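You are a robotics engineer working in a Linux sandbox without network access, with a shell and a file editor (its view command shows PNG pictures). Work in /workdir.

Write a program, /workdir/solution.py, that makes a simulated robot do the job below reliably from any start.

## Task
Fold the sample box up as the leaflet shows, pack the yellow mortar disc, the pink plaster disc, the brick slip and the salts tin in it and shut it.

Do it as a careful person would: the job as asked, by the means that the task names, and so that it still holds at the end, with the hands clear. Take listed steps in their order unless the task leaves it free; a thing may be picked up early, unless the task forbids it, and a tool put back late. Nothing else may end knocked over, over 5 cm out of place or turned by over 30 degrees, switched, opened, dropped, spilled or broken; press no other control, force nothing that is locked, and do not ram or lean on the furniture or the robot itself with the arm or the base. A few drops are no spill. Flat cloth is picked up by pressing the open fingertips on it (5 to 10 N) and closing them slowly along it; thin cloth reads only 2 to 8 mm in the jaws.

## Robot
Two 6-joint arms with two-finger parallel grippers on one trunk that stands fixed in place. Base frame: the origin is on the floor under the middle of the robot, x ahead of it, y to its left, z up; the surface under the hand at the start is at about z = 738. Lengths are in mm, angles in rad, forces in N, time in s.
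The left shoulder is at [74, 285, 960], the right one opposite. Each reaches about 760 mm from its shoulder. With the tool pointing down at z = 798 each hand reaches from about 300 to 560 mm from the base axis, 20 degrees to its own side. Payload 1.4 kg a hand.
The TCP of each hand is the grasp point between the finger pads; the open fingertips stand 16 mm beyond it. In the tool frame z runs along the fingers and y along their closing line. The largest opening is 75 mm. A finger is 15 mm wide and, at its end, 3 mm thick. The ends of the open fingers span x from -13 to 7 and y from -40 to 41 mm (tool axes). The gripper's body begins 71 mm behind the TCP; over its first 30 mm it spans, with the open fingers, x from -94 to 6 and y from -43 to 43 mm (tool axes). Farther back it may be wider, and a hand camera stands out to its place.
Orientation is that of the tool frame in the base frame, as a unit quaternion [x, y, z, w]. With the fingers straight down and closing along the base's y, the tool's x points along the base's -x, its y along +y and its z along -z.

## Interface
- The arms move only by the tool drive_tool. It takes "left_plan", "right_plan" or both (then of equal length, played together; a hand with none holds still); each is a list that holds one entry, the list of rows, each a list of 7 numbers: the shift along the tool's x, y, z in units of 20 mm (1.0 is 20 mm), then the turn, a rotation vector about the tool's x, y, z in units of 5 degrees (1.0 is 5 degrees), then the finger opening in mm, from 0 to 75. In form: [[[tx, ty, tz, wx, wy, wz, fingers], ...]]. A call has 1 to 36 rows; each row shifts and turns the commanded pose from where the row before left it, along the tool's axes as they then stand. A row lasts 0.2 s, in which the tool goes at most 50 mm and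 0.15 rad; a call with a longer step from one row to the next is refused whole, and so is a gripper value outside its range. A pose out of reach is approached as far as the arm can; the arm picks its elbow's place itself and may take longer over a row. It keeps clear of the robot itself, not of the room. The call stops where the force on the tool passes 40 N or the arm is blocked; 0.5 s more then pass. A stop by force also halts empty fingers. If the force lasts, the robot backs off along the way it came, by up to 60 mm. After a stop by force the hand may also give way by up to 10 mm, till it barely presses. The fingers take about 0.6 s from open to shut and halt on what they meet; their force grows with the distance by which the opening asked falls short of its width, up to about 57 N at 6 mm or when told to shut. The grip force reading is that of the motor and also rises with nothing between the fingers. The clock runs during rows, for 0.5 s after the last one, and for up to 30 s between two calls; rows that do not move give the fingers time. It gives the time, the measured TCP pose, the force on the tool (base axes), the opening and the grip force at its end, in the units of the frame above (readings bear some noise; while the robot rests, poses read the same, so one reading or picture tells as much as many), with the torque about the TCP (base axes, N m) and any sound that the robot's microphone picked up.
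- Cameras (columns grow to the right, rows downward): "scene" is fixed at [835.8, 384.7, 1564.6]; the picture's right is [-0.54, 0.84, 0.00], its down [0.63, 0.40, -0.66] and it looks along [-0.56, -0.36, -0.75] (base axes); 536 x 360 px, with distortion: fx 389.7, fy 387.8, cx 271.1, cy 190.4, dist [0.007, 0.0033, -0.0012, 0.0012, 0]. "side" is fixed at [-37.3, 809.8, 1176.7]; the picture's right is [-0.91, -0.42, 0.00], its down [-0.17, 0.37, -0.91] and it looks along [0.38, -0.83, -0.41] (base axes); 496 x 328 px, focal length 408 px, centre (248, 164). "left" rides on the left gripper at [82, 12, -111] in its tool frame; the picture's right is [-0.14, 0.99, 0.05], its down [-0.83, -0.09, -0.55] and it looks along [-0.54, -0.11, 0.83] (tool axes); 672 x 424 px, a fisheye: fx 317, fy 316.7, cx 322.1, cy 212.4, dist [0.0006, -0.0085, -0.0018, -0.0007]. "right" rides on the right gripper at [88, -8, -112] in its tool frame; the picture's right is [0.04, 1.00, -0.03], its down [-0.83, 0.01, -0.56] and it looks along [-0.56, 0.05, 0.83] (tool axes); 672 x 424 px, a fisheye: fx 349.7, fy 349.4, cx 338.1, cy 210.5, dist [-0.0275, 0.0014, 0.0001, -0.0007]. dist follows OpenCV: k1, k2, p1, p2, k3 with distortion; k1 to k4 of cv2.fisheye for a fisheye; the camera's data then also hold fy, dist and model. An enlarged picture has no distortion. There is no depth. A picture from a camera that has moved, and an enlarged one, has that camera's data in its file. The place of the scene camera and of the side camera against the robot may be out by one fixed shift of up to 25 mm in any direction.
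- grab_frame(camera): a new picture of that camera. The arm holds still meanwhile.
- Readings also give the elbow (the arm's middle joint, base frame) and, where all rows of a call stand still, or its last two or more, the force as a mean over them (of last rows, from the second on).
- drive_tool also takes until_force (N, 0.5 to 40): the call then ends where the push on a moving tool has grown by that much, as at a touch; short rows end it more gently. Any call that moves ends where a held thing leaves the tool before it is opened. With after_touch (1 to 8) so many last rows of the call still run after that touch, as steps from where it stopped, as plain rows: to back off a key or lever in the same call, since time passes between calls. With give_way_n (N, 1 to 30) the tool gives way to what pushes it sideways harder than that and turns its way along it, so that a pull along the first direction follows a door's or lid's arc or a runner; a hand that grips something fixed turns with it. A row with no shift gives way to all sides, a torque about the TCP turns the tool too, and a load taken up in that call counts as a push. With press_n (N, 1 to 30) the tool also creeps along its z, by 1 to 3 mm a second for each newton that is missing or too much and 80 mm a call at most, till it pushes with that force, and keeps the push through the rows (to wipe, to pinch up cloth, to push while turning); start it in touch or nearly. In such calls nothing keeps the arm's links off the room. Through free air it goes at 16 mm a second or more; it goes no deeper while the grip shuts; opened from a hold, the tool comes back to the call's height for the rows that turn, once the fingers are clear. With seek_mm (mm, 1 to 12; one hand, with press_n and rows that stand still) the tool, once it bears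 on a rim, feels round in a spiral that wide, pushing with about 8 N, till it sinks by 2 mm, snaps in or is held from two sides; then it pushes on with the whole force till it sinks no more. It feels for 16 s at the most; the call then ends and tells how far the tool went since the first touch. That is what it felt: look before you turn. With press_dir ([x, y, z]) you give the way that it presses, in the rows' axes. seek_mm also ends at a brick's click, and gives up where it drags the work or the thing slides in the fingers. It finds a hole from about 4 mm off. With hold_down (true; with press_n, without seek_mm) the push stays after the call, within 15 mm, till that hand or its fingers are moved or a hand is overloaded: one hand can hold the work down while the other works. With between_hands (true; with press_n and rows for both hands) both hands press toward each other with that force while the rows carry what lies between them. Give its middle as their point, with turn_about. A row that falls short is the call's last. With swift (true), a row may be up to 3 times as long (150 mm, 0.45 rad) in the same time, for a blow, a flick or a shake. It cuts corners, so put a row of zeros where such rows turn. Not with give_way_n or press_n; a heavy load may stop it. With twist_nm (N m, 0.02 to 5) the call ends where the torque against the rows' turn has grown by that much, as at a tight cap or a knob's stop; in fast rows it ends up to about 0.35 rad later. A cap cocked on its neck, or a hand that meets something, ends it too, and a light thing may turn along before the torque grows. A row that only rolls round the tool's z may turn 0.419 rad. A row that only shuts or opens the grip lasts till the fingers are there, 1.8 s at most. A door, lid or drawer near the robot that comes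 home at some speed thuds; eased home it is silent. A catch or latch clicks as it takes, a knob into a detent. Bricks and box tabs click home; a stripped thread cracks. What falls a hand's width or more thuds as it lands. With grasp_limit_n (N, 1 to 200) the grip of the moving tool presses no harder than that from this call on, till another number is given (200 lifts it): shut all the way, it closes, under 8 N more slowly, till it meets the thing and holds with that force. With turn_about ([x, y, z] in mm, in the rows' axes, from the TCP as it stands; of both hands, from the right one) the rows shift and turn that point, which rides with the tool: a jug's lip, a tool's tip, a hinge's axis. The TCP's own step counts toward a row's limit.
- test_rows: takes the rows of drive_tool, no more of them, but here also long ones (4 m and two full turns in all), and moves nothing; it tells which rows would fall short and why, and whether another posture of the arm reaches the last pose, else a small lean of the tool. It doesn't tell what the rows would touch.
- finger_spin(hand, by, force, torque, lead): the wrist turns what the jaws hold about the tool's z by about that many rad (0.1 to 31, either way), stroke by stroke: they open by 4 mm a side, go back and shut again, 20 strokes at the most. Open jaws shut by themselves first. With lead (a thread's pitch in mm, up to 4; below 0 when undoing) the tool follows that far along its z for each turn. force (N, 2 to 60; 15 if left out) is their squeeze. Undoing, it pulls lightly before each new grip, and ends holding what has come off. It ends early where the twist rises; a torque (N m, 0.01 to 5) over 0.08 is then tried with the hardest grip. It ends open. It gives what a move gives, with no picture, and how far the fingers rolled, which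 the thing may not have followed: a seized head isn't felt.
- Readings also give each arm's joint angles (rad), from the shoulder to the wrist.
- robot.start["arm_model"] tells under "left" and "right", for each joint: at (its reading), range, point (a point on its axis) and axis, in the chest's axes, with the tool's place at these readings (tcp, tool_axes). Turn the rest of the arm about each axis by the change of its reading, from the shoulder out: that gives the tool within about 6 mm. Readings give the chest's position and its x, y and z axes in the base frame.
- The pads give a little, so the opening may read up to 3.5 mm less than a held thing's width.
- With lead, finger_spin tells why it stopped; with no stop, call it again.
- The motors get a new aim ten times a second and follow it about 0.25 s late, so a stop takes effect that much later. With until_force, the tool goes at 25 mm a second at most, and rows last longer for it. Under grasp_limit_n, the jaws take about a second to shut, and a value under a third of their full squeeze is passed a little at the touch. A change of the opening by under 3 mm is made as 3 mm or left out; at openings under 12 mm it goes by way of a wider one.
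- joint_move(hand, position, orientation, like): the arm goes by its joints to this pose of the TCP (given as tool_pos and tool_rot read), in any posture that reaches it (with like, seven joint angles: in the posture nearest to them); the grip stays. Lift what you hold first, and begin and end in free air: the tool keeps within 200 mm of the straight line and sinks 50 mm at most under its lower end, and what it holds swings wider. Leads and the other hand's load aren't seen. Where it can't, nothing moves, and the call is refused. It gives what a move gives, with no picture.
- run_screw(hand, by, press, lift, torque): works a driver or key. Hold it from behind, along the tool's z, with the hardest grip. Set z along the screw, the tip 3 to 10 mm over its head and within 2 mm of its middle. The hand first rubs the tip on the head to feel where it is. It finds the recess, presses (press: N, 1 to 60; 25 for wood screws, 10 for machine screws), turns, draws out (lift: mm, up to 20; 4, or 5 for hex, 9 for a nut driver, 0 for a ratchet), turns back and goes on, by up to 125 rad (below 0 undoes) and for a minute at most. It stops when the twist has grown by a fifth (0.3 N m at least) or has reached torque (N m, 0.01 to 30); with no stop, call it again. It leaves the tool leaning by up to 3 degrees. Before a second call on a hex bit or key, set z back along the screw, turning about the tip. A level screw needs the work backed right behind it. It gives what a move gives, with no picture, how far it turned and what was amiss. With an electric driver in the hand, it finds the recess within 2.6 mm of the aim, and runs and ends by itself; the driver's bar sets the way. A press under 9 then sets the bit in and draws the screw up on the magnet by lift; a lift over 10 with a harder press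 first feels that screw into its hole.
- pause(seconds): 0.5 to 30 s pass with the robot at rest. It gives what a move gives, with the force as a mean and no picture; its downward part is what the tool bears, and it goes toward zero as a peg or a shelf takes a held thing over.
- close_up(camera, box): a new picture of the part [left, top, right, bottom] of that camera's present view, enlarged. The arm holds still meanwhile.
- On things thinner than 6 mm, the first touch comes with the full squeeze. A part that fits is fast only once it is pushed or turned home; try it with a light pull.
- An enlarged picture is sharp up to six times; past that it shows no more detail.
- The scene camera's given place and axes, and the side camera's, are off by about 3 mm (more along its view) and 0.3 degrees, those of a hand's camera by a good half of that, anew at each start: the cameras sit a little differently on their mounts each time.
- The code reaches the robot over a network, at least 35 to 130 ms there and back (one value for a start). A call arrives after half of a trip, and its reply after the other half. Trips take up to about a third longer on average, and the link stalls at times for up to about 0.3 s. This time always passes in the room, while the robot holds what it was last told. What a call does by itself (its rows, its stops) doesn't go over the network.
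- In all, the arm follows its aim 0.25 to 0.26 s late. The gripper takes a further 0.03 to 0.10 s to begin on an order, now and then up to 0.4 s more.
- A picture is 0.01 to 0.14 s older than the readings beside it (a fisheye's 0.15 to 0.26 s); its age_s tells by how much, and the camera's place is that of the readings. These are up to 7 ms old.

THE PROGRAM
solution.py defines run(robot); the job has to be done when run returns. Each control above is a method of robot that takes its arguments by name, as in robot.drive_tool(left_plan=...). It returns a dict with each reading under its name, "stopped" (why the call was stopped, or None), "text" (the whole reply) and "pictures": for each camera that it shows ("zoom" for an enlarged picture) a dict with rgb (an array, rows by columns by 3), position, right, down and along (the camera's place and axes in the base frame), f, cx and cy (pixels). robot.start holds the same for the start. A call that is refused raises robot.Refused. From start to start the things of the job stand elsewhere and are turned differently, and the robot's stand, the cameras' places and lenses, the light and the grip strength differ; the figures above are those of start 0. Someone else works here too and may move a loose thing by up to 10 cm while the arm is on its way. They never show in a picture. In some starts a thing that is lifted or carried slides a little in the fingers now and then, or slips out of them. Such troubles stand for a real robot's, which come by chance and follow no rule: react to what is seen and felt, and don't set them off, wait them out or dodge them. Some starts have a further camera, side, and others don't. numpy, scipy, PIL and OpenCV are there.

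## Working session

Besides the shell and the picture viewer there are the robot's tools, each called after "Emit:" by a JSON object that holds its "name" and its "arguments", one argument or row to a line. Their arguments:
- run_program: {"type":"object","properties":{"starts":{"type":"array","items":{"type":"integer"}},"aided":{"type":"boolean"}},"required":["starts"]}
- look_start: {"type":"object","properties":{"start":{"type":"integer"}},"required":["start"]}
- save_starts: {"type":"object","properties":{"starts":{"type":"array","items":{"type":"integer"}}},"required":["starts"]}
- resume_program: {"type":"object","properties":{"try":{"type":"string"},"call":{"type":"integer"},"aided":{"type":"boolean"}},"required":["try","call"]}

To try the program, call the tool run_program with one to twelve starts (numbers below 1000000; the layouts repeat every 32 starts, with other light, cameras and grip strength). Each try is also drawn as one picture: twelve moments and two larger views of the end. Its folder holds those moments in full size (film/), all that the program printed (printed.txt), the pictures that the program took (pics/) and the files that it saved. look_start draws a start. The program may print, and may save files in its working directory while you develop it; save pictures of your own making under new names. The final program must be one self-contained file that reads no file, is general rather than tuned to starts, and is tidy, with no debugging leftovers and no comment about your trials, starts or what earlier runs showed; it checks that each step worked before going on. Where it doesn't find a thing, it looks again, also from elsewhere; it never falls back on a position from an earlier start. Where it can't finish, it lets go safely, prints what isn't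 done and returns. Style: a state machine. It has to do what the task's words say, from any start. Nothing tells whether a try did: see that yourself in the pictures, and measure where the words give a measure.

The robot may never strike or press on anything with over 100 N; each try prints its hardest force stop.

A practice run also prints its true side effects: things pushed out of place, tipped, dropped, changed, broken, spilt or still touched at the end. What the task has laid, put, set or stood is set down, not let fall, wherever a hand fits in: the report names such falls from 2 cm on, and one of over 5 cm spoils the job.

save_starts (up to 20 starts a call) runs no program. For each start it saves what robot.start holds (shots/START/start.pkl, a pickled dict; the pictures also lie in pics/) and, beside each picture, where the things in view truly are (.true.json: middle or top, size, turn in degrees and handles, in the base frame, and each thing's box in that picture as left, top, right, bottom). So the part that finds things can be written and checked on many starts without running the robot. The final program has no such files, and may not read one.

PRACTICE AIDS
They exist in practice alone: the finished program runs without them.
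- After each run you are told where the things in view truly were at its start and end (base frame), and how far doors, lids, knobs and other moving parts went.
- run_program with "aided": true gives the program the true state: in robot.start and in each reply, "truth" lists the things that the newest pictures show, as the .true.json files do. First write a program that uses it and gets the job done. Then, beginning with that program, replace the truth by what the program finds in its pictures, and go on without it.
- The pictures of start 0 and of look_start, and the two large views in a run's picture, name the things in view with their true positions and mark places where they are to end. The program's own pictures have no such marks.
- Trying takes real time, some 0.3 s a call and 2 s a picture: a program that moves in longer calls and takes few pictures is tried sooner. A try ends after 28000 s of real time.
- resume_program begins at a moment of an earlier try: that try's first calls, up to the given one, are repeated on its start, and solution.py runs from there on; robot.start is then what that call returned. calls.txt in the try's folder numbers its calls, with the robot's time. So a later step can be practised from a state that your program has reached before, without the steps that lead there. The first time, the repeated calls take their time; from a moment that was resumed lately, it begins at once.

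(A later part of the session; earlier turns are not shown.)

```bash
cd /workdir && cat src/i_carry.py src/j_fold.py
```

```text
# --------------------------------------------------------------------------
# Moving the samples
# --------------------------------------------------------------------------

Grip = namedtuple("Grip", "worth hand pose opening")
GRASP = (-2.0, 0.0, 9.0)


class Carrier(Watcher):
    """Takes the samples from place to place."""

    def grips(self, name):
        """The ways to take a sample by its sides, the best first."""
        sample = self.samples[name]
        if sample.radius:
            sides = [(azimuth, 2 * sample.radius) for azimuth in range(-180, 180, 15)]
        else:
            sides = [(yaw_of(sample.pose) + 90 * k, 2 * sample.half[1 - k % 2]) for k in range(4)]
        grips = []
        for tilt in (-20, -10, 0, 10, 20, 30, 38, 46):
            height = 3.5 + 7 * np.cos(np.radians(tilt)) + 9 * np.sin(np.radians(abs(tilt)))
            for azimuth, width in sides:
                pose = at(apply(sample.pose, (0, 0, height - SAMPLE_HEIGHT)), tool(azimuth, tilt), GRASP)
                opening = min(75, width + 18)
                for hand, arm in self.arms.items():
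                    q, margin = arm.reach(np.array([pose, tr(0, 0, 45) @ pose]))
                    if margin.min() > 0 and opening > width + 7:
                        worth = min(margin.min(), self.clearance(hand, q, opening, alone=True, fingers=6).min(), AMPLE)
                        if worth > 0:
                            grips.append(Grip(worth - abs(tilt) / 20 - 2 * (width > 58), hand, pose, opening))
        return sorted(grips, key=lambda grip: -grip.worth)

    def carrying_way(self, sample, grip, goal):
        """Tool poses that take a sample from its grip to the goal, no higher than is needed; None if there are none."""
        arm = self.arms[grip.hand]
        change = inv(grip.pose) @ goal
        count = int(max(norm(change[:3, 3]) / 12, norm(turn_of(change)) / 5)) + 2
        level = between(grip.pose, goal, np.linspace(0, 1, count), GRASP)
        heights = np.array([16, 36, self.box.H + 14])
        poses = np.array([tr(0, 0, z) @ level for z in heights])
        q, margin = arm.reach(poses)
        rim = apply(poses[:, :, None] @ inv(grip.pose), sample.foot())
        free = ((self.clearance(grip.hand, q, grip.opening - 14, alone=True) > 3) & (margin > 0)
                & (self.distance(rim).min(-1) > np.minimum(10, 3 * np.minimum(range(count), range(count)[::-1]) - 2)))
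        steps = np.pad(free.argmax(0), 2, mode="edge")
        steps = np.max([steps[k:k + count] for k in range(5)], 0)
        return poses[steps, range(count)] if free[steps, range(count)].all() else None

    def plan_carry(self, name, places, costs):
        """The best grip on a sample that takes it to one of the places: the grip, the way and the tool's last pose."""
        sample, options = self.samples[name], []
        grips = self.grips(name)
        with self.without(name):
            for grip in grips[:40]:
                goals = places @ inv(sample.pose) @ grip.pose
                arm = self.arms[grip.hand]
                q, margin = arm.reach(goals)
                worth = np.where(margin > 1, np.minimum(margin, AMPLE), -99) - costs - abs(q[:, 5] - arm.reach(grip.pose)[0][5]) / 200
                best = np.argsort(-worth)[:60]
                gaps = self.clearance(grip.hand, q[best], grip.opening - 8, alone=True, fingers=6)
                options += [(grip.worth + worth[k] + min(gap, AMPLE), grip, goals[k])
                            for k, gap in zip(best, gaps) if gap > 0 and margin[k] > 1]
            for _, grip, goal in sorted(options, key=lambda option: -option[0])[:80]:
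                way = self.carrying_way(sample, grip, goal)
                if way is not None:
                    return grip, way, goal
        return None

    def carry(self, name, places, costs):
        """Set a sample down at one of the places. Tells whether the hands found a way to do that."""
        for _ in range(4):
            plan = self.plan_carry(name, places, costs)
            if not plan:
                return False
            grip, way, goal = plan
            self.travel(OTHER[grip.hand], rest_pose(OTHER[grip.hand]))
            self.travel(grip.hand, tr(0, 0, 45) @ grip.pose, 75)
            before = self.samples[name]
            seen = self.samples_in(self.look([grip.hand]), [name], before.pose[:3, 3], 25).get(name)
            if not seen:
                self.seek(name)
                continue
            self.samples[name] = seen
            turn = wrap(yaw_of(seen.pose) - yaw_of(before.pose), 180)
            if norm(seen.pose[:3, 3] - before.pose[:3, 3]) < 4 and abs(turn) < 7:
                self.transfer(name, grip, way, goal)
                return True
        raise Trouble(f"the {name} doesn't keep its place")

    def transfer(self, name, grip, way, goal):
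        hand, arm, sample, to_box = grip.hand, self.arms[grip.hand], self.samples[name], inv(self.box.pose)
        self.move({hand: [Way(to_box @ tr(0, 0, z) @ grip.pose, grip.opening) for z in (22, 0)]}, step=10, hold=1)
        self.move({hand: [Way(to_box @ grip.pose, 0)]}, hold=4, grasp_limit_n=18)
        if arm.gap < 32:
            raise Trouble(f"the fingers missed the {name}")
        try:
            self.move({hand: [Way(to_box @ T, 0) for T in way]}, step=14, point=GRASP)
            self.move({hand: [Way(to_box @ goal, 0), Way(to_box @ goal, 0, down(2))]}, step=8, hold=1)
        finally:
            pose = arm.pose() @ inv(grip.pose) @ sample.pose
            self.samples[name] = sample._replace(pose=tr(*pose[:2, 3], sample.pose[2, 3]) @ rz(yaw_of(pose)))
        if arm.gap < 32:
            raise Trouble(f"the {name} slipped out of the fingers")
        self.move({hand: [Way(to_box @ goal, min(75, arm.gap + 11))]}, hold=2, grasp_limit_n=200)
        self.rise(hand)

    def set_aside(self, name, X, radii):
        """Put a sample where it is easy to take, near the table's right edge and clear of the given balls."""
        sample = self.samples[name]
        spots = level_grid(np.arange(180, 640, 25), np.arange(-700, 300, 25), sample.pose[2, 3]).reshape(-1, 3)
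        spots = spots[(self.table.inside(spots) > 55) & (self.table.room(spots) > 80)]
        gaps = [other.distance(spots) - 60 for key, other in self.samples.items() if key != name]
        distance, k = KDTree(X).query(spots, 4)
        spots = spots[np.min(gaps + [(distance - radii[k]).min(1) - 60], 0) > 0]
        costs = ((spots[:, :2] @ self.table.edges[1, :2] - self.table.edges[1, 2]) / 40
                 + abs(norm(spots[:, :2] - ROOT["right"][:2, 3], axis=1) - 350) / 100
                 + norm(spots - sample.pose[:3, 3], axis=1) / 300)
        turns = range(-90, 91, 30)
        places = np.array([tr(*spot) @ rz(yaw_of(sample.pose) + turn) for spot in spots for turn in turns])
        return self.carry(name, places, np.repeat(costs, len(turns)))

    def draw_near(self, name):
        """Slide a sample that the fingers can't take towards a shoulder, with a fingertip on its top."""
        top, options = self.samples[name].pose[:3, 3], []
        for hand, arm in self.arms.items():
            out = top - arm.root[:3, 3]
            bearing = np.degrees(np.arctan2(out[1], out[0]))
            for turn, length, tilt, roll in product((0, -25, 25, -50, 50, -80, 80), (70, 40), range(0, 66, 8), (0, 90, -90)):
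                shift = apply(rz(bearing + turn), (-length, 0, 0))
                start = at(top + 10 * shift / length, tool(bearing, tilt, roll))
                poses = np.array([tr(0, 0, 35) @ start, start, tr(*shift) @ start, tr(*shift + (0, 0, 35)) @ start])
                q, margin = arm.reach(poses)
                if margin.min() > 0:
                    foot = self.samples[name].foot() + shift + (0, 0, 3)
                    with self.without(name):
                        gap = min(self.clearance(hand, q, 0.0, alone=True).min(), self.distance(foot).min() + 3)
                    options.append((min(margin.min(), gap, AMPLE) + length / 30 - abs(turn) / 30 - tilt / 50, hand, poses, shift))
        if not options:
            raise Trouble(f"the {name} is out of reach")
        _, hand, poses, shift = max(options, key=lambda option: option[0])
        self.arrive({hand: Way(poses[0], 0)})
        _, start, end, above = inv(self.box.pose) @ poses
        pull = down(5) + 2.5 * (shift / norm(shift)) @ self.box.pose[:3, :3]
        self.move({hand: [Way(start, 0), Way(start, 0, down(5)), Way(start, 0, pull), Way(end, 0, pull), Way(end), Way(above)]}, step=8)
        self.seek(name)

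    def footprint(self, goal):
        """Balls that cover the table where the box lies, and where it passes on its way to the goal."""
        poses = between(self.box.pose, goal, np.linspace(0, 1, 12), PIVOT)
        X = apply(poses[:, None], self.box.shadow()).reshape(-1, 3)
        return X, np.full(len(X), 5.0)

    def make_room(self, *sweeps):
        """Set aside the samples that lie in the sweeps. Tells whether there were any."""
        X, radii = (np.concatenate(part) for part in zip(*sweeps))
        names = [name for name, sample in self.samples.items()
                 if not self.is_packed(name) and (sample.distance(X) - radii).min() < 8]
        if names and not any([self.set_aside(name, X, radii) for name in names]):
            self.draw_near(names[0])
        return bool(names)

    def berths(self, name):
        """Places for a sample near the box's corners, clear of where wings and flap come down, and their costs."""
        box, sample, places, costs = self.box, self.samples[name], [], []
        for yaw in range(0, 360, 15 if sample.radius else 90):
            reach = sample.radius + (sample.half if yaw % 180 == 0 else sample.half[::-1])
            for sx, sy, ix, iy in product((-1, 1), (-1, 1), (0, 6), (0, 6)):
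                middle = np.array([sx, sy]) * ((box.a - 19 - ix, box.b - 20 - iy) - reach) + (0, 5)
                place = box.pose @ tr(*middle, HALF + SAMPLE_HEIGHT) @ rz(yaw)
                foot = sample._replace(pose=place).foot()
                gap = min([other.distance(foot).min() for key, other in self.samples.items() if key != name], default=99)
                if gap > 2:
                    places.append(place)
                    costs.append((ix + iy) / 8 - 0.3 * (sx + sy) + max(0, 8 - gap) / 3 + (reach[1] > reach[0]))
        return np.array(places), np.array(costs)


# --------------------------------------------------------------------------
# Folding
# --------------------------------------------------------------------------

# The share of a finger's way by which flat card follows it.
FOLLOWING = 0.7


class Folder(Carrier):
    """Carries out the steps on the card."""

    def take_up(self, step):
        """Bring the box to where a step can be done and both hands to where it begins; gives the plan."""
        for moves in range(12):
            plan = self.plan(step, content=moves > 0)
            if plan.pose is not self.box.pose:
                self.drag(plan)
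            elif not self.make_room(plan.work.sweep, plan.hold.sweep, self.footprint(plan.pose)):
                self.begin(plan)
                return plan
        raise Trouble("the box doesn't come to lie where the hands can work on it")

    def begin(self, plan):
        self.arrive({pick.hand: Way(self.box.pose @ pick.first.pose, pick.first.opening) for pick in (plan.work, plan.hold)})
        self.glance()

    def drag(self, later):
        """Slide the box to the place of a later plan, in as many goes as that takes."""
        for _ in range(8):
            left = inv(self.box.pose) @ later.pose
            if norm(left[:3, 3]) < 7 and (abs(yaw_of(left)) < 4 or not self.box.walls()):
                return
            for share in (1, 0.7, 0.45, 0.25):
                shift = between(np.eye(4), left, [share], PIVOT)[0] if self.box.walls() else tr(*share * left[:3, 3])
                pull = shift if self.box.walls() else tr(*shift[:3, 3] / FOLLOWING)
                step = drag_step(self.box, pull)
                plan = self.plan_at(step, self.fits(step, 2), self.box.pose)
                if plan:
                    break
            else:
                raise Trouble("the hands can't slide the box")
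            if not self.make_room(plan.work.sweep, later.work.sweep, later.hold.sweep, self.footprint(later.pose)):
                self.slide(plan, pull, shift)

    def slide(self, plan, pull, shift):
        hand, pose = plan.work.hand, plan.work.how
        self.begin(plan)
        self.take_hold(plan.work, 15)
        force = np.zeros(3) if self.box.walls() else down(15) + 6 * pull[:3, 3] / norm(pull[:3, 3])
        self.move({hand: [Way(T @ pose, 0, force) for T in between(np.eye(4), pull, np.linspace(0, 1, 6), PIVOT)]
                   + [Way(pull @ pose, 0, force * (0, 0, 0.5))]}, step=8)
        self.move({hand: [Way(pull @ pose, min(plan.work.first.opening, 30))]}, hold=2)
        self.rise(hand)
        self.place_box(self.box.pose @ shift)
        self.observe(self.box.walls(), 30)

    def take_hold(self, hold, force=PRESS):
        """Pinch a wall with open fingers, or press the card down with shut ones."""
        if hold.first.opening:
            self.move({hold.hand: [Way(hold.how, 40), Way(hold.how, 0)]}, hold=2, grasp_limit_n=200)
        else:
            self.move({hold.hand: [Way(tr(0, 0, 10) @ hold.how, 0), Way(hold.how), Way(hold.how, 0, down(force))]})
        if norm(self.where(hold.hand) - apply(hold.how, TIP)) > 12:
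            raise Trouble(f"the {hold.hand} hand didn't get to its hold")

    def leave_hold(self, hold):
        self.move({hold.hand: [Way(hold.how, min(hold.first.opening, 30))]}, hold=2)
        self.move({hold.hand: [Way(hold.first.pose)]})

    def pinch_up(self, hand, flange):
        """Lift a flat panel's edge off the table: squeeze the panel against the finger that stands beside its crease."""
        arm, place, wide = self.arms[hand], flange.straddle, flange.wide
        stand, tip = place(wide, -2.5), finger(flange.side, 25)
        self.move({hand: [Way(place(wide, -2.5, 8), wide), Way(stand), Way(stand, wide, down(5)), Way(stand, wide, down(26))]},
                  point=tip, grasp_limit_n=200)
        self.move({hand: [Way(place(flange.span, -2.8), 0, down(26))]}, rows=3, hold=3, point=tip, grasp_limit_n=16)
        gap = arm.gap
        if gap < flange.width - 2:
            raise Trouble("the finger missed the card's edge")
        self.move({hand: [Way(place(gap - tilt / 6, tilt), 0, down(26)) for tilt in (-2, 0, 3, 10, 20, 35)]},
                  step=8, point=finger(flange.side, gap - 15))
        self.move({hand: [Way(place(arm.gap, 35), 0, down(14)), Way(place(75, 35), 75, down(3)), Way(place(75, 20, 6))]},
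                  point=finger(flange.side, 60))
        self.move({hand: [Way(place(75, 0, 8))]}, grasp_limit_n=200)

    def swing_over(self, hand, flange, angle):
        """Catch a raised panel with the outer finger and feel it round its crease, till it has nearly turned over."""
        width, hook, extra = flange.width, flange.hook, 0
        x, _, z = np.maximum(apply(ry(angle), (-width, 0, 0)) + down(14), (-width, 0, -1))
        self.move({hand: [flange.hook_at((-width - 8, 0, z + 9)), flange.hook_at((-width - 8, 0, z), down(2 * (z < 1))),
                          flange.hook_at((x, 0, z), (4 if angle < 30 else 1, 0, 0))]}, step=8, point=hook, grasp_limit_n=200)
        for _ in range(22):
            x, _, z = apply(inv(flange.crease), self.where(hand, hook))
            flank = 10 if x < -1 else 0
            before, angle = angle, np.degrees(np.arctan2(z + flank, -x))
            if angle > 150:
                return
            extra = np.clip(extra + (1 if angle < before + 5 else -0.5), 0, 4)
            turn = ry(angle + 18)
            force = apply(turn, (np.interp(angle, (22, 62), (5 + extra, 0)), 0, 3 + extra))
            place = apply(turn, (-width if flank else 12 - width, 0, 0)) + down(flank)
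            self.move({hand: [flange.hook_at(place, force)]}, step=6, point=hook)
        raise Trouble("the panel doesn't fold over")

    def fold_flange(self, name, seconds):
        """Fold a side or a wing right over and hold it there, so that it springs back to upright."""
        plan = self.take_up(flange_step(self.box, name))
        hand, flange, hook = plan.work.hand, plan.work.how, plan.work.how.hook
        self.take_hold(plan.hold)
        if self.box.angles[name] < 10:
            self.pinch_up(hand, flange)
        else:
            self.move({hand: [flange.hook_at((-flange.width - 8, 0, 65))]})
        self.swing_over(hand, flange, max(self.box.angles[name], 14))
        self.move({hand: [flange.push(170, 3), flange.push(175, 14)]}, step=8, point=hook)
        self.call("pause", seconds=seconds)
        self.move({hand: [flange.push(175), flange.push(140), flange.push(100), flange.hook_at((-15, 0, 45)),
                          flange.hook_at((-15, 0, 70))]}, point=hook)
        self.leave_hold(plan.hold)

    def fold_ear(self, name, furthest):
        plan = self.take_up(ear_step(self.box, name))
        hand, ear, start = plan.work.hand, plan.work.how, self.box.angles[name] - 15
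        self.take_hold(plan.hold)
        first = ear.push(start, gap=6)
        self.move({hand: [Way(raised(first.pose, self.box.H + 20), 0), first]}, grasp_limit_n=200)
        self.move({hand: [ear.push(angle, 1) for angle in np.arange(start + 15, furthest - 10, 15)] + [ear.push(furthest, 3)]},
                  step=12, hold=10)
        last = ear.push(65)
        self.move({hand: [ear.push(angle) for angle in np.linspace(furthest, 65, 5)] + [Way(raised(last.pose, self.box.H + 20))]})
        self.leave_hold(plan.hold)

    def roll_front(self):
        """Raise the front wall, roll the inner wall over the ears and press its tabs home. Tells whether they clicked."""
        plan = self.take_up(front_step(self.box))
        hand, front, box = plan.work.hand, plan.work.how, self.box
        hook, H = front.flange.hook, box.H
        self.take_hold(plan.hold)
        if box.angles["front"] < 15:
            self.pinch_up(hand, front.flange)
            self.move({hand: [front.hook_at((0, -box.end - 4, 0)), front.hook_at((0, 6 - box.end, -2)),
                              front.hook_at((0, 2 - box.end, -2), (0, 4, 0))]}, step=4, point=hook)
            for wall, roll in ((5, 20), (15, 32), (30, 32), (50, 30), (65, 25)):
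                self.move({hand: [front.lift(wall, roll)]}, step=6, point=hook)
            self.move({hand: [front.hook_at(front.place(*p)) for p in ((1.25, 1.52), (2.05, 1.07), (2.3, 1.8))]}, step=15, point=hook)
        self.move({hand: [front.push_at(front.place(2.3, 1.95)), front.push_at(front.place(2.2, 0.8))]}, point=front.pusher)
        self.move({hand: [front.push_at(front.place(*p)) for p in ((1.43, 0.86), (0.9, 1.34), (0.05, 1.62))]}, step=10, point=front.pusher)
        self.move({hand: [front.roll(angle) for angle in range(15, 91, 15)]
                   + [front.push_at((0, H - 14 - box.b, z), lean, (0, 1, 0)) for z, lean in ((H - 15, 8), (23, 0))]},
                  step=5, hold=1, point=front.pusher)
        for opening, z, force in ((H - 20, 18, 5), (H - 24, 11, 6), (H - 32, 10, 3), (0, 10, 0)):
            self.move({hand: [front.astride(opening, z, force)]}, rows=3, hold=1, loose=True)
        self.heard = ""
        if self.arms[hand].gap < 12:
            for _ in range(3):
                self.move({hand: [front.astride(0, 10)._replace(opening=22)] * 3 + [front.astride(0, 19)._replace(opening=22)]}, hold=1)
                self.move({hand: [front.astride(0, 19)]}, hold=5, grasp_limit_n=14)
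                for force in (15, 25, 33):
                    self.move({hand: [front.astride(0, 17, force)]}, hold=2)
                self.move({hand: [front.astride(0, 12)]})
                if self.heard.count("click") > 1:
                    break
        self.move({hand: [front.astride(0, 12)._replace(opening=55)]}, hold=2, grasp_limit_n=200)
        self.rise(hand)
        self.leave_hold(plan.hold)
        return self.heard.count("click") > 1

    def crease_back(self):
        """Take the lid by its flap, swing it up so that the back wall's crease breaks in, and fold the flap."""
        plan = self.take_up(back_step(self.box))
        hand, lid = plan.work.hand, plan.work.how
        self.take_hold(plan.hold)
        if self.box.angles["flap"] < 10:
            self.pinch_up(hand, lid.flange)
        self.move({hand: [Way(plan.work.first.pose)]})
        self.travel(hand, self.box.pose @ lid.approach(60).pose, 25)
        self.move({hand: [lid.approach(14), lid.pinch(0, 28)._replace(opening=25)]}, step=12)
        self.move({hand: [lid.pinch(0, 34)]}, hold=4, grasp_limit_n=25)
        self.move({hand: [lid.swing(back) for back in np.linspace(0, lid.highest, 10)]}, step=12, hold=10)
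        self.move({hand: [lid.swing(back) for back in np.linspace(lid.highest, 0, 10)]}, step=15)
        self.move({hand: [lid.pinch(0, flap) for flap in (45, 60, 80, 100, 120)]}, hold=2)
        self.move({hand: [lid.pinch(0, 90), lid.pinch(0, 65), lid.pinch(0, 65)._replace(opening=30)]}, hold=3, grasp_limit_n=200)
        self.move({hand: [lid.pinch(0, 65, 110)._replace(opening=30)]})
        self.leave_hold(plan.hold)

    def shut_lid(self):
        """Swing the lid over while the right hand first holds the box and then guides the flap in."""
        plan = self.take_up(shut_step(self.box))
        lid, box = plan.work.how, self.box
        self.take_hold(plan.hold)
        self.move({"left": [lid.behind(12)]}, grasp_limit_n=200)
        self.move({"left": [lid.carry(back) for back in (7, 15, 30, 45, 60, 70)]}, step=12)
        for angles in ((75, 0, 0.35), (92, 0, 0.3), (92, 10, 0.48), (92, 20, 0.63), (90, 8, 0.65)):
            self.move({"left": [lid.push(*angles)]}, step=12)
        self.leave_hold(plan.hold)
        self.move({"right": [Way(tr(0, -70, 0) @ plan.hold.first.pose), stop_at(box, -60, 20), stop_at(box, -20, -14),
                             stop_at(box, -4, -14)]})
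        self.move({"left": [lid.push(92, angle, 0.65) for angle in (20, 35, 50, 66)]}, step=12)
        self.move({"right": [stop_at(box, -30, -10), stop_at(box, -55, 10), stop_at(box, -45, 45)]})
        self.move({"right": [stop_at(box, -10, 36), stop_at(box, 3, 32, (0, 2, 1)), stop_at(box, 14, 30, (0, 4, 2))]}, step=6, hold=2)
        for angle, z, force in ((68, 28, 2), (72, 22, 3), (76, 18, 4), (80, 18, 5), (82, 18, 6)):
            self.move({"left": [lid.push(91, angle, 0.65, (0, -2, -force))], "right": [stop_at(box, 13, z, (0, 2.5, 1.5))]}, step=5)
        self.move({"right": [stop_at(box, -40, 25), stop_at(box, -70, 40)]})
        self.move({"left": [lid.push(91, 90, 0.65, (0, -2, -6)), lid.push(92, 90, 0.65, (0, -2, -12))]}, step=6, hold=3)
        self.rise("left")
```

```bash
cd /workdir && cat src/k_job.py dev/harness.py dev/ed.py dev/L.py dev/dry2.py
```

```text
# --------------------------------------------------------------------------
# The state machine
# --------------------------------------------------------------------------

class GiveUp(Exception):
    """A step has been tried too often."""


class Job(Folder):
    """Each state looks at what is still to be done, does one thing of it and names the next state."""

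    def __init__(self, robot):
        super().__init__(robot)
        self.tries = Counter()
        self.state = "survey"
        self.unsure = []

    def attempt(self, what, limit=4, panels=()):
        """Count one more try; the panels are those whose angles it may change."""
        self.tries[what] += 1
        self.unsure = list(panels)
        if self.tries[what] > limit:
            raise GiveUp(f"{what} failed {limit} times")
        return self.tries[what]

    def survey(self):
        self.attempt("finding the box")
        self.find_all()
        return "sides"

    def flanges(self, names, least):
        """Fold one of the panels that lean out too far. Tells whether there was one."""
        names = [name for name in names if self.box.angles[name] < least]
        if names:
            name = self.handiest(names, flange_step)
            self.fold_flange(name, 10 * min(3, self.attempt("folding the " + name, 5, self.box.family(name))))
            self.observe(self.unsure)
        return bool(names)

    def sides(self):
        return "sides" if self.flanges(("sideL", "sideR"), 84) else "ears"

    def ears(self):
        names = [name for name, angle in self.box.angles.items() if "ear" in name and angle < 80]
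        if not names:
            return "front"
        name = self.handiest(names, ear_step)
        self.fold_ear(name, 160 + 5 * self.attempt("folding the " + name, 4, self.box.family(self.box.panels[name].parent)))
        self.observe(self.unsure)
        return "ears"

    def front(self):
        self.attempt("locking the front wall", 4, self.box.family("front"))
        locked = self.roll_front()
        if locked:
            self.box.angles.update(front=90, top=85, inner=95)
        self.observe(() if locked else self.unsure)
        return "back" if locked else "front"

    def back(self):
        self.attempt("creasing the back wall", 4, ("back", "lid", "flap"))
        self.crease_back()
        self.observe(self.unsure)
        return "wings"

    def wings(self):
        return "wings" if self.flanges(("wingL", "wingR"), 86) else "line_up"

    def line_up(self):
        self.attempt("placing the box", 8)
        plan = self.plan(shut_step(self.box), content=self.tries["placing the box"] > 1)
        if plan.pose is self.box.pose:
            return "pack"
        self.drag(plan)
        return "line_up"

    def pack(self):
        loose = [name for name in sorted(TINTS, key=BRICK.__ne__) if not self.is_packed(name)]
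        if not loose:
            return "shut"
        self.attempt("packing", 16)
        for name in loose:
            if name not in self.samples:
                self.seek(name)
            if self.carry(name, *self.berths(name)):
                self.observe()
                return "pack"
        if not any(self.set_aside(name, *self.footprint(self.box.pose)) for name in loose):
            self.draw_near(loose[0])
        return "pack"

    def shut(self):
        self.attempt("shutting the lid", 3, ("back", "lid", "flap"))
        self.shut_lid()
        self.box.angles.update(back=90, lid=90, flap=90)
        self.observe(self.unsure)
        return "finish"

    def finish(self):
        self.park()
        return "done"

    def recover(self):
        self.attempt("recovering", 20, self.unsure)
        for hand in HANDS:
            self.let_go(hand)
        if self.box:
            self.observe(self.unsure, 40)
        return self.interrupted

    def advance(self):
        try:
            self.state = getattr(self, self.state)()
        except Trouble as trouble:
            print(f"{self.state}: {trouble}")
            if self.state != "recover":
                self.interrupted, self.state = self.state, "recover"


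def run(robot):
    job = Job(robot)
    while job.state != "done":
        job.advance()

# ---- dev harness
import pickle,time,traceback,os,sys
np.set_printoptions(precision=1,suppress=True,linewidth=250)
NAMES={'left side':'sideL','right side':'sideR','left front ear':'front earL','right front ear':'front earR','left back ear':'back earL','right back ear':'back earR','front wall':'front','wall top':'top','inner wall':'inner','back wall':'back','lid':'lid','lid flap':'flap','left lid wing':'wingL','right lid wing':'wingR'}
def short(n): return n.replace('front ear','fe').replace('back ear','be')
def freeze(o):
    if isinstance(o,tuple) and hasattr(o,'_fields'): return ('@nt',type(o).__name__,[freeze(x) for x in o])
    if isinstance(o,(Arm,Box,Table)): return ('@ob',type(o).__name__,freeze(o.__dict__))
    if type(o) is dict: return {k:freeze(v) for k,v in o.items()}
    return o
def thaw(o):
    if type(o) is tuple and len(o)==3 and isinstance(o[0],str) and o[0]=='@nt': return globals()[o[1]](*[thaw(x) for x in o[2]])
    if type(o) is tuple and len(o)==3 and isinstance(o[0],str) and o[0]=='@ob':
        c=globals()[o[1]];d=thaw(o[2])
        if c is Box: x=Box(d['size'],d['pose']);x.angles=dict(d['angles']);return x
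        x=c.__new__(c);x.__dict__.update(d);return x
    if type(o) is dict: return {k:thaw(v) for k,v in o.items()}
    return o
class Debug(Job):
    n=0;G=None
    def setup(s): s.truth={};s.ang={};s.shown={};s.fresh=set()
    def call(s,name,**kw):
        r=Job.call(s,name,**kw);s.n+=1
        for t in r.get('truth',[]):
            s.truth[t['name']]=t
            if t['name'][11:] in NAMES: s.ang[NAMES[t['name'][11:]]]=t['now'];s.fresh.add(NAMES[t['name'][11:]])
            else: s.fresh.add(t['name'])
        if r.get('heard'): s.log('heard',r['heard'])
        s.clock=r.get('clock',getattr(s,'clock',0));return r
    def log(s,*a): print(s.n,*a,file=LOG,flush=True)
    def tpose(s):
        t=s.truth['sample box'];c=np.array(t['centre']);yaw=t['yaw']
        return tr(*c)@rz(yaw)
    def changes(s):
        d=' '.join(f'{short(k)}={v:.0f}' for k,v in s.ang.items() if abs(v-s.shown.get(k,0))>1.5);s.shown.update({k:v for k,v in s.ang.items() if abs(v-s.shown.get(k,0))>1.5})
        if s.G is not None:
            E=inv(s.box.pose)@s.G@s.tpose();e=np.r_[E[:2,3],yaw_of(E)]
            if abs(e).max()>3: d+=f' box{e.round()}'
            if s.truth['sample box']['tilt']>2: d+=f" tilt{s.truth['sample box']['tilt']}"
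        return d
    def move(s,ways,**kw):
        try: Job.move(s,ways,**kw)
        finally:
            f=sys._getframe(1)
            if f.f_code.co_name in WATCH:
                for h in ([*ways][:1] if not CAMS else CAMS): s.call('grab_frame',camera=h)
            s.log(f' {f.f_code.co_name}+{f.f_lineno-f.f_code.co_firstlineno}',*[f'{h[0]}{s.where(h,kw.get("point",TIP)).round().astype(int)} e{(s.where(h)-apply(s.aimed(h),TIP)).round().astype(int)} o{s.arms[h].gap:.0f}' for h in ways],s.changes())
    def plan(s,step,**kw):
        t=time.time();p=Job.plan(s,step,**kw);s.log(f'plan {p.worth:.1f} {p.work.hand}',p.pose[:2,3].round(),round(yaw_of(p.pose)),'here' if p.pose is s.box.pose else 'MOVE',f'{time.time()-t:.0f}s');return p
    def find_all(s):
        Job.find_all(s)
        s.log('size',s.box.size,s.box.pose[:3,3],round(yaw_of(s.box.pose)),{k[:5]:v.pose[:2,3].round() for k,v in s.samples.items()})
        if 'sample box' in s.truth: s.G=s.box.pose@inv(s.tpose())
    def look(s,hands=HANDS):
        s.call('pause',seconds=0.5);s.fresh=set()
        return [View(s.call('grab_frame',camera=h)['pictures'][h],h,s.arms) for h in hands]
    def keep(s,kind,views,**kw):
        V=[{**{k:v.__dict__[k] for k in ('state','lens','bracket')},'arm':v.arm.hand,'rgb':cv2.imencode('.jpg',v.rgb,[1,97])[1],'blocked':cv2.imencode('.png',v.blocked)[1]} for v in views]
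        pickle.dump(dict(kind=kind,n=s.n,views=V,arms=freeze(s.arms),box=freeze(s.box),samples=freeze(s.samples),ang=dict(s.ang),fresh=set(s.fresh),G=s.G,truth=dict(s.truth),**kw),DATA);DATA.flush()
    def track(s,views,names,reach):
        s.keep('track',views,names=names,reach=reach)
        if CHEAT:
            P=s.G@s.tpose();s.box.pose=tr(*P[:2,3],s.box.pose[2,3])@rz(yaw_of(P));s.box.angles.update({k:v for k,v in s.ang.items() if k in s.fresh});ok=True
        else: ok=Job.track(s,views,names,reach)
        s.log('track' if ok else 'LOST',s.box.pose[:2,3].round(),round(yaw_of(s.box.pose)),*[f'{short(k)}:{v:.0f}'+(f'/{s.ang[k]:.0f}' if k in s.fresh else '') for k,v in s.box.angles.items() if k in names or k in s.fresh and abs(v-s.ang[k])>6],'|',s.changes())
        return ok
    def samples_in(s,views,names,middle,reach):
        if len(views)<5: s.keep('samples',views,names=list(names),middle=middle,reach=reach)
        f=Job.samples_in(s,views,names,middle,reach)
        s.log('samples',*[f"{k[:5]} {f[k].pose[:2,3].round() if k in f else None}"+(f"/{apply(s.G,s.truth[k]['centre'])[:2].round()}" if k in s.truth and s.G is not None else '') for k in names]);return f
def run(robot):
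    global LOG,DATA
    LOG=open('log.txt','w');DATA=open('data.pkl','wb');S={};j=Debug(robot);j.setup();t0=time.time()
    if RESUME:
        j.__dict__.update(thaw(pickle.loads(pickle.load(open(f'/workdir/runs/{RESUME[0]}/snap.pkl','rb'))[RESUME[1]])));j.tries=Counter()
    try:
        if 'EXP' in globals(): EXP(j)
        while j.state not in ('done',*UNTIL) and time.time()-t0<LIMIT:
            S[j.n]=pickle.dumps(freeze({k:v for k,v in j.__dict__.items() if k!='robot'}));pickle.dump(S,open('snap.pkl','wb'))
            j.log(f'=== {j.state} t={getattr(j,"clock",0):.0f} real={time.time()-t0:.0f}');j.advance()
            if j.tries['recovering']>=MAXREC and j.state!='recover': break
    except Exception: print(repr(sys.exc_info()[1])[:200],[f'{f.name}:{f.lineno}' for f in traceback.extract_tb(sys.exc_info()[2])][2:])
    print(j.n,j.state,f'real={time.time()-t0:.0f}',dict((k[-12:],v) for k,v in j.tries.items() if v>1))
_print=print
def print(*a,**k):
    _print(*a,**k)
    if 'file' not in k: _print('!!',*a,file=LOG,flush=True)
import glob
def F(k): return glob.glob(f'/workdir/src/{k}_*.py')[0] if len(k)==1 else k
def sub(k,a,b):
    f=F(k);s=open(f).read();assert a in s,(f,a);open(f,'w').write(s.replace(a,b,1))
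def span(k,a,b,new):
    """replace from the start of a up to (not including) b"""
    f=F(k);s=open(f).read();i=s.index(a);j=s.index(b,i+1) if b else len(s);open(f,'w').write(s[:i]+new+s[j:])
import glob,pickle,json,time,sys,os
os.environ['OMP_NUM_THREADS']='1'
for _f in sorted(glob.glob('/workdir/src/*.py')): exec(compile(open(_f).read(),_f,'exec'))
np.set_printoptions(precision=1,suppress=True,linewidth=220)
def make(cls,d): o=cls.__new__(cls);o.__dict__.update(d);return o
def start(s): return pickle.load(open(f'/workdir/shots/{s%32}/start.pkl','rb'))
def truth0(s): return {t['name']:t for f in glob.glob(f'/workdir/shots/{s%32}/pics/*.true.json') for t in json.load(open(f))['things']}
def survey(s):
    T,V=pickle.load(open(f'runs/060_start{s}/survey.pkl','rb'));arms={h:Arm(h,start(s)) for h in HANDS}
    V=[make(View,{**v,'arm':arms[v['arm']]}) for v in V]
    b=spot_blank(V,[USUAL_SIZE*k for k in (.93,1,1.07)],range(-90,91,4));q=adjust(b,arms,V,(40,40,30,30,20,20,12,12,8,5,3,3))
    return T,arms,V,b,q
def tile(I,n,name='dev/m.png'):
    I=list(I)+[I[0]*0]*(-len(I)%n);cv2.imwrite(name,np.vstack([np.hstack(I[i:i+n]) for i in range(0,len(I),n)])[...,::-1])
def remask(v):
    X,r=arm_balls(v.arm.root,v.arm.joints(v.state),75.);X=apply(inv(v.pose()),X)
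    for p,u,r in zip(X,v.project(X),1.3*r+2):
        if p[2]>.3*norm(p) and norm(p)>2.5*r: cv2.circle(v.blocked,tuple(int(a) for a in u),int(v.lens['f']*r/norm(p)),1,-1)
def mosaic(V,b,tb=None,S={},c=2.6):
    import warnings;warnings.simplefilter('ignore')
    G=level_grid(np.arange(950,50,-c),np.arange(720,-640,-c),b.pose[2,3]);C,K=map(np.array,zip(*[v.plan(G) for v in V]));C[~K]=np.nan
    im=np.nan_to_num(np.exp(np.nanmedian(C,0))-8).clip(0,255).astype(np.uint8)
    if tb: im[abs(tb.inside(G))<2]=(0,255,0);im[abs(tb.room(G)-3)<2]=(255,0,0)
    for n,s in S.items(): G[...,2]=s.pose[2,3]-5;im[abs(s.distance(G)-6)<1.5]={'y':(255,255,0),'p':(255,0,255),'b':(255,0,0),'s':(0,255,255)}[n[0]]
    return im
exec(open('/workdir/dev/harness.py').read().split('class Debug')[0])
def snap(run,n=None):
    S=pickle.load(open(f'/workdir/runs/{run}/snap.pkl','rb'));j=Job.__new__(Job);j.__dict__.update(thaw(pickle.loads(S[n or max(S)])));return j
def data(run):
    f=open(f'/workdir/runs/{run}/data.pkl','rb')
    while True:
        try: d=pickle.load(f)
        except Exception: return
        d['arms']=thaw(d['arms']);d['box']=thaw(d['box']);d['samples']=thaw(d['samples'])
        d['views']=[make(View,{**v,'arm':d['arms'][v['arm']],'rgb':cv2.imdecode(v['rgb'],1),'blocked':cv2.imdecode(v['blocked'],0)}) for v in d['views']];yield d
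exec(open('/workdir/dev/L.py').read())
import traceback
REST={'side':95,'front ear':88,'back ear':88,'wing':97,'back':28,'lid':-30,'flap':55}
class Fake:
    class Refused(Exception): pass
    def __init__(s,n): s.start=start(n)
class Dry(Job):
    rows=0;calls=0;pics=0
    def call(s,name,**kw): s.calls+=1;return {'stopped':None,'text':''}
    def play(s,tracks,**kw):
        Job.play(s,tracks,**kw);f=sys._getframe(2).f_code.co_name;s.heard+='click click';s.rows+=len([*tracks.values()][0].joints)
        for h in tracks:
            a=s.arms[h];a.motors=a.aim-a.zero;a.gap=a.opening or {'pinch_up':60,'transfer':48,'roll_front':9}.get(f,0)
    def look(s,hands=HANDS): s.pics+=len(hands);return []
    def track(s,v,names,reach):
        for n in names:
            w=[*s.tries][-1]
            if n in w or 'creasing' in w: s.box.angles[n]=REST.get(n.rstrip('LR'),90)
            elif 'ear' in n and 'side' in w: s.box.angles[n]=-38
        return True
    def samples_in(s,v,names,m,r): return {n:s.samples[n] for n in names}
    def slide(s,p,*a): Job.slide(s,p,*a);P=s.box.pose;s.out.append(f'{"D" if s.box.walls() else "FLAT"}{p.work.hand[0]}{P[0,3]:.0f},{P[1,3]:.0f},{yaw_of(P):.0f}')
    def where(s,h,point=TIP): return apply(s.aimed(h),point)
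    def transfer(s,n,g,w,goal): s.out.append(n[:2]+g.hand[0]+f'{np.degrees(np.arccos(-g.pose[2,2])):.0f}');Job.transfer(s,n,g,w,goal)
    def draw_near(s,n):
        s.out.append('RAKE'+n[:2]);Job.draw_near(s,n)
    def seek(s,n):
        h=min(HANDS,key=lambda h:s.aimed(h)[2,3]);p=apply(s.box.pose@s.aimed(h),TIP);S=s.samples[n];P=S.pose.copy();P[:2,3]=p[:2];s.samples[n]=S._replace(pose=P)
    def find_all(s):
        s.park();T=truth0(s.no);b=T['sample box'];k=b['size'][0]/193
        s.box=Box([b['size'][0],b['size'][1],53*k,9,2.5],tr(*b['centre'])@rz(b['yaw']))
        tb=Table.__new__(Table);tb.z=b['centre'][2]-1.5;tb.edges=np.array([[1,0,195.],[0,1,-560.]]);l=T.get('leaflet',{'centre':[720,150,0],'yaw':0,'size':[193,420]})
        Y=apply(inv(tr(*l['centre'][:2])@rz(l['yaw'])),level_grid(tb.XS,tb.YS,0.));h=np.array(l['size'][:2])/2;tb.free=np.maximum(block_distance(Y[...,:2],-h,h),0);s.table=tb
        for n in TINTS:
            t=T[n];s.samples[n]=Sample(tr(*t['centre'][:2],tb.z+SAMPLE_HEIGHT)@rz(t['yaw']*(n==BRICK)),np.array(t['size'][:2])/2*(n==BRICK),t['size'][0]/2*(n!=BRICK))
        f=glob.glob(f'/workdir/runs/*_start{s.no}/table.pkl')
for n in sys.argv[1:]:
    j=Dry(Fake(int(n)));j.no=int(n);j.out=[];t=time.time()
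    try:
        while j.state!='done': j.out.append(j.state[:2].upper());j.state=getattr(j,j.state)()
    except Exception as e: print(repr(e),[f'{f.name}:{f.lineno}' for f in traceback.extract_tb(e.__traceback__)][1:])
    print(n,f'{time.time()-t:.0f}s rows{j.rows} calls{j.calls} pics{j.pics}',*j.out,flush=True)
```

```bash
cd /workdir && ls runs | tail -8 && cat runs/063_start0/log.txt | cut -c1-150 | head -120
```

```text
060_start5
061_start0
061_start1
061_start10
062_start1
063_start0
063_start1
063_start10
0 === survey t=0 real=0
27 samples yello [ 452. -250.] pink  [ 245. -173.] brick [ 368. -259.] salts [ 306. -382.]
72 size [195.  178.7  55.6   8.1   0.6] [408.4  44.6 741.9] 15 {'yello': array([ 452., -250.]), 'pink ': array([ 245., -173.]), 'brick': array([ 368.,
72 === sides t=150 real=105
72 plan 0.5 right [430.  25.] 15 MOVE 22s
76 samples pink  [ 245. -171.]/[ 245. -172.]
77  transfer+2 r[-217 -164    4] e[-2  1  1] o63 
78  transfer+3 r[-218 -164    2] e[-3  1 -1] o44 
79  transfer+7 r[-191 -489   26] e[-3 -1 -1] o44 
80  transfer+8 r[-191 -485    2] e[-5  1 -1] o44 
81  transfer+14 r[-191 -485    2] e[-5  1 -1] o56 
82  rise+6 r[-188 -489   78] e[-1 -3 -2] o56 
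87 track [408.  45.] 15 | 
88  take_hold+5 l[-3 59  0] e[-3 -1 -1] o0 
89  slide+5 l[10 40  0] e[-12  15  -1] o0  box[ 12. -18.  -1.]
90  slide+7 l[12 36  1] e[-10  11  -1] o0  box[ 12. -19.  -1.]
91  rise+6 l[22 26 78] e[ 0  1 -3] o0  box[ 12. -19.  -1.]
96 track [424.  30.] 14 | 
101 track [424.  30.] 14 | 
102  take_hold+5 l[-1 59  0] e[-1 -1 -1] o0 
103  slide+5 l[ 1 57  0] e[-5  5 -1] o0 
104  slide+7 l[ 1 56  0] e[-5  5 -1] o0 
105  rise+6 l[ 5 51 78] e[-1  0 -2] o0 
110 track [426.  29.] 14 | 
110 plan 1.7 right [426.  29.] 14 here 1s
115 track [426.  29.] 14 | 
116  take_hold+5 l[ 6 63  1] e[-4  1 -3] o0 
117  pinch_up+4 r[-114  -21    1] e[-2 -3  0] o75 
118  pinch_up+6 r[-109  -20    1] e[-2 -2  1] o63 
119  pinch_up+10 r[-99 -20   6] e[-7 -3  3] o52 sideL=39
120  pinch_up+12 r[-97 -19   8] e[-2 -1  0] o75 sideL=16
121  pinch_up+14 r[-126  -19    6] e[-1 -1 -2] o75 
122  swing_over+4 r[-151  -19    3] e[ 0 -1  4] o75 
123  swing_over+16 r[-145  -19   19] e[ 0 -1 -1] o75 sideL=32
124  swing_over+16 r[-138  -19   28] e[-4 -1 -5] o75 sideL=44
125  swing_over+16 r[-131  -19   34] e[-7 -1 -5] o75 sideL=54
126  swing_over+16 r[-125  -19   38] e[-9 -1 -5] o75 sideL=61
127  swing_over+16 r[-115  -19   43] e[-6 -1 -2] o75 sideL=73
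128  swing_over+16 r[-100  -19   46] e[-2 -1  0] o75 sideL=89
129  swing_over+16 r[-88 -19  44] e[-5  0  0] o75 sideL=103
130  swing_over+16 r[-80 -18  41] e[-4  0  2] o75 sideL=115
131  swing_over+16 r[-72 -18  37] e[-3  0  3] o75 sideL=127
132  swing_over+16 r[-67 -18  32] e[-4  0  5] o75 sideL=136 beL=-2 feL=-2
133  swing_over+16 r[-65 -18  30] e[-6  0  9] o75 sideL=139 beL=-8 feL=-8
134  swing_over+16 r[-64 -18  29] e[-6  0 10] o75 sideL=141 beL=-12 feL=-12
135  swing_over+16 r[-64 -17  29] e[-6  1 10] o75 beL=-16 feL=-16
136  swing_over+16 r[-63 -17  28] e[-6  1 10] o75 sideL=144 beL=-19 feL=-19
137  swing_over+16 r[-63 -17  28] e[-6  1 11] o75 beL=-22 feL=-22
138  swing_over+16 r[-62 -17  27] e[-6  1 10] o75 sideL=145 beL=-24 feL=-25
139  swing_over+16 r[-62 -17  27] e[-6  1 11] o75 
140  swing_over+16 r[-62 -17  27] e[-6  1 11] o75 
141  swing_over+16 r[-62 -17  27] e[-6  1 11] o75 
142  swing_over+16 r[-62 -17  27] e[-6  1 11] o75 
143  swing_over+16 r[-62 -17  27] e[-5  1 11] o75 beL=-27 feL=-27
144  swing_over+16 r[-62 -17  26] e[-6  1 11] o75 
!! sides: the panel doesn't fold over
144 === recover t=297 real=246
145  let_go+6 l[ 7 62  4] e[ 1 -1  4] o0 
146  rise+6 l[ 4 61 79] e[-1 -2 -1] o0 
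147  let_go+6 r[-29 -15  29] e[-4  2  4] o75 sideL=136 beL=-13 feL=-13 box[3. 1. 1.]
148  rise+6 r[-24 -14  84] e[0 2 3] o75 sideL=87 box[22.  4.  3.]
153 track [446.  38.] 17 sideL:87/87 feL:-13/-13 beL:-13/-13 | 
153 === sides t=311 real=259
153 plan -0.6 left [355.   0.] 20 MOVE 18s
157 samples brick None/[ 309. -287.]
160 samples brick [ 310. -286.]/[ 309. -287.]
164 samples brick [ 310. -287.]/[ 309. -287.]
165  transfer+2 r[-228 -267    0] e[-2  0 -2] o63 
166  transfer+3 r[-227 -267    0] e[-1  0 -2] o46 
167  transfer+7 r[-338 -430   23] e[-4  3 -3] o46 
168  transfer+8 r[-337 -430    0] e[-4  2 -3] o46 
169  transfer+14 r[-337 -430    0] e[-4  2 -3] o57 
170  rise+6 r[-335 -432   80] e[-3  0  0] o57 
175 track [446.  38.] 17 | 
176  take_hold+3 l[-100    4   21] e[-3  4 -6] o2 sideL=90 box[-3. -1. -1.]
177  slide+5 l[-196  -11   26] e[-1  3 -2] o2  box[-100.  -11.    2.]
178  slide+7 l[-197  -11   26] e[-2  3 -2] o30 sideL=87 box[-100.  -11.    2.]
179  rise+6 l[-196  -14   80] e[-1  0 -1] o30  box[-100.  -11.    2.]
184 track [355.  -3.] 19 sideL:87/87 | 
184 plan 1.5 left [355.  -3.] 19 here 1s
189 track [355.  -3.] 19 | 
190  take_hold+5 r[-13 -79   0] e[-3 -3 -4] o0 
191  pinch_up+4 l[109  19  -4] e[-4  1 -4] o75 
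192  pinch_up+6 l[107  17   1] e[ 0 -1  0] o66 
193  pinch_up+10 l[92 18  2] e[ 1  0 -3] o56 sideR=40
194  pinch_up+12 l[94 19  7] e[-1  1 -1] o75 sideR=15
195  pinch_up+14 l[125  18   6] e[-1  0 -2] o75 
196  swing_over+4 l[150  20   2] e[-1  2  3] o75 
197  swing_over+16 l[143  20  18] e[-3  2  1] o75 sideR=34
198  swing_over+16 l[134  20  29] e[ 1  2 -4] o75 sideR=48
199  swing_over+16 l[123  20  37] e[ 2  2 -3] o75 sideR=62
200  swing_over+16 l[111  21  43] e[ 3  2 -2] o75 sideR=77
201  swing_over+16 l[97 20 44] e[ 3  2 -2] o75 sideR=91
202  swing_over+16 l[92 20 43] e[9 1 1] o75 sideR=97
203  swing_over+16 l[86 20 43] e[7 2 2] o75 sideR=105
204  swing_over+16 l[81 20 41] e[7 2 3] o75 sideR=112
205  swing_over+16 l[74 20 37] e[5 2 3] o75 sideR=123
206  swing_over+16 l[67 20 32] e[3 1 3] o75 sideR=134
207  swing_over+16 l[70 18 29] e[11 -1  6] o75 beR=-2 feR=-2
208  swing_over+16 l[69 17 28] e[10 -1  6] o75 sideR=136
209  swing_over+16 l[69 18 28] e[10 -1  6] o75 beR=-5 feR=-5
210  swing_over+16 l[68 17 27] e[10 -1  6] o75 sideR=138 beR=-7 feR=-7
211  swing_over+16 l[68 16 27] e[10 -2  7] o75 beR=-10 feR=-10
212  swing_over+16 l[68 17 26] e[10 -2  7] o75 sideR=140
213  swing_over+16 l[67 17 26] e[10 -2  7] o75 
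214  swing_over+16 l[67 17 26] e[10 -1  7] o75 beR=-13 feR=-13
215  swing_over+16 l[67 17 26] e[10 -1  7] o75 
216  swing_over+16 l[67 17 26] e[10 -1  8] o75 
217  swing_over+16 l[67 17 26] e[10 -1  8] o75 
218  swing_over+16 l[67 17 26] e[10 -1  8] o75 
!! sides: the panel doesn't fold over
218 === recover t=441 real=372
219  let_go+6 l[37 15 27] e[ 8 -1  3] o75 sideR=126 beR=-1 feR=-1
220  rise+6 l[34 19 78] e[ 4  2 -2] o75 sideR=84
221  let_go+6 r[-12 -78   4] e[1 1 3] o0 
222  rise+6 r[-14 -78  81] e[0 1 0] o0 
227 track [354.  -3.] 19 sideR:84/84 feR:-1/-1 beR:-1/-1 | 
227 === sides t=456 real=384
227 plan 1.5 left [354.  -3.] 19 here 1s
232 track [354.  -3.] 19 | 
```

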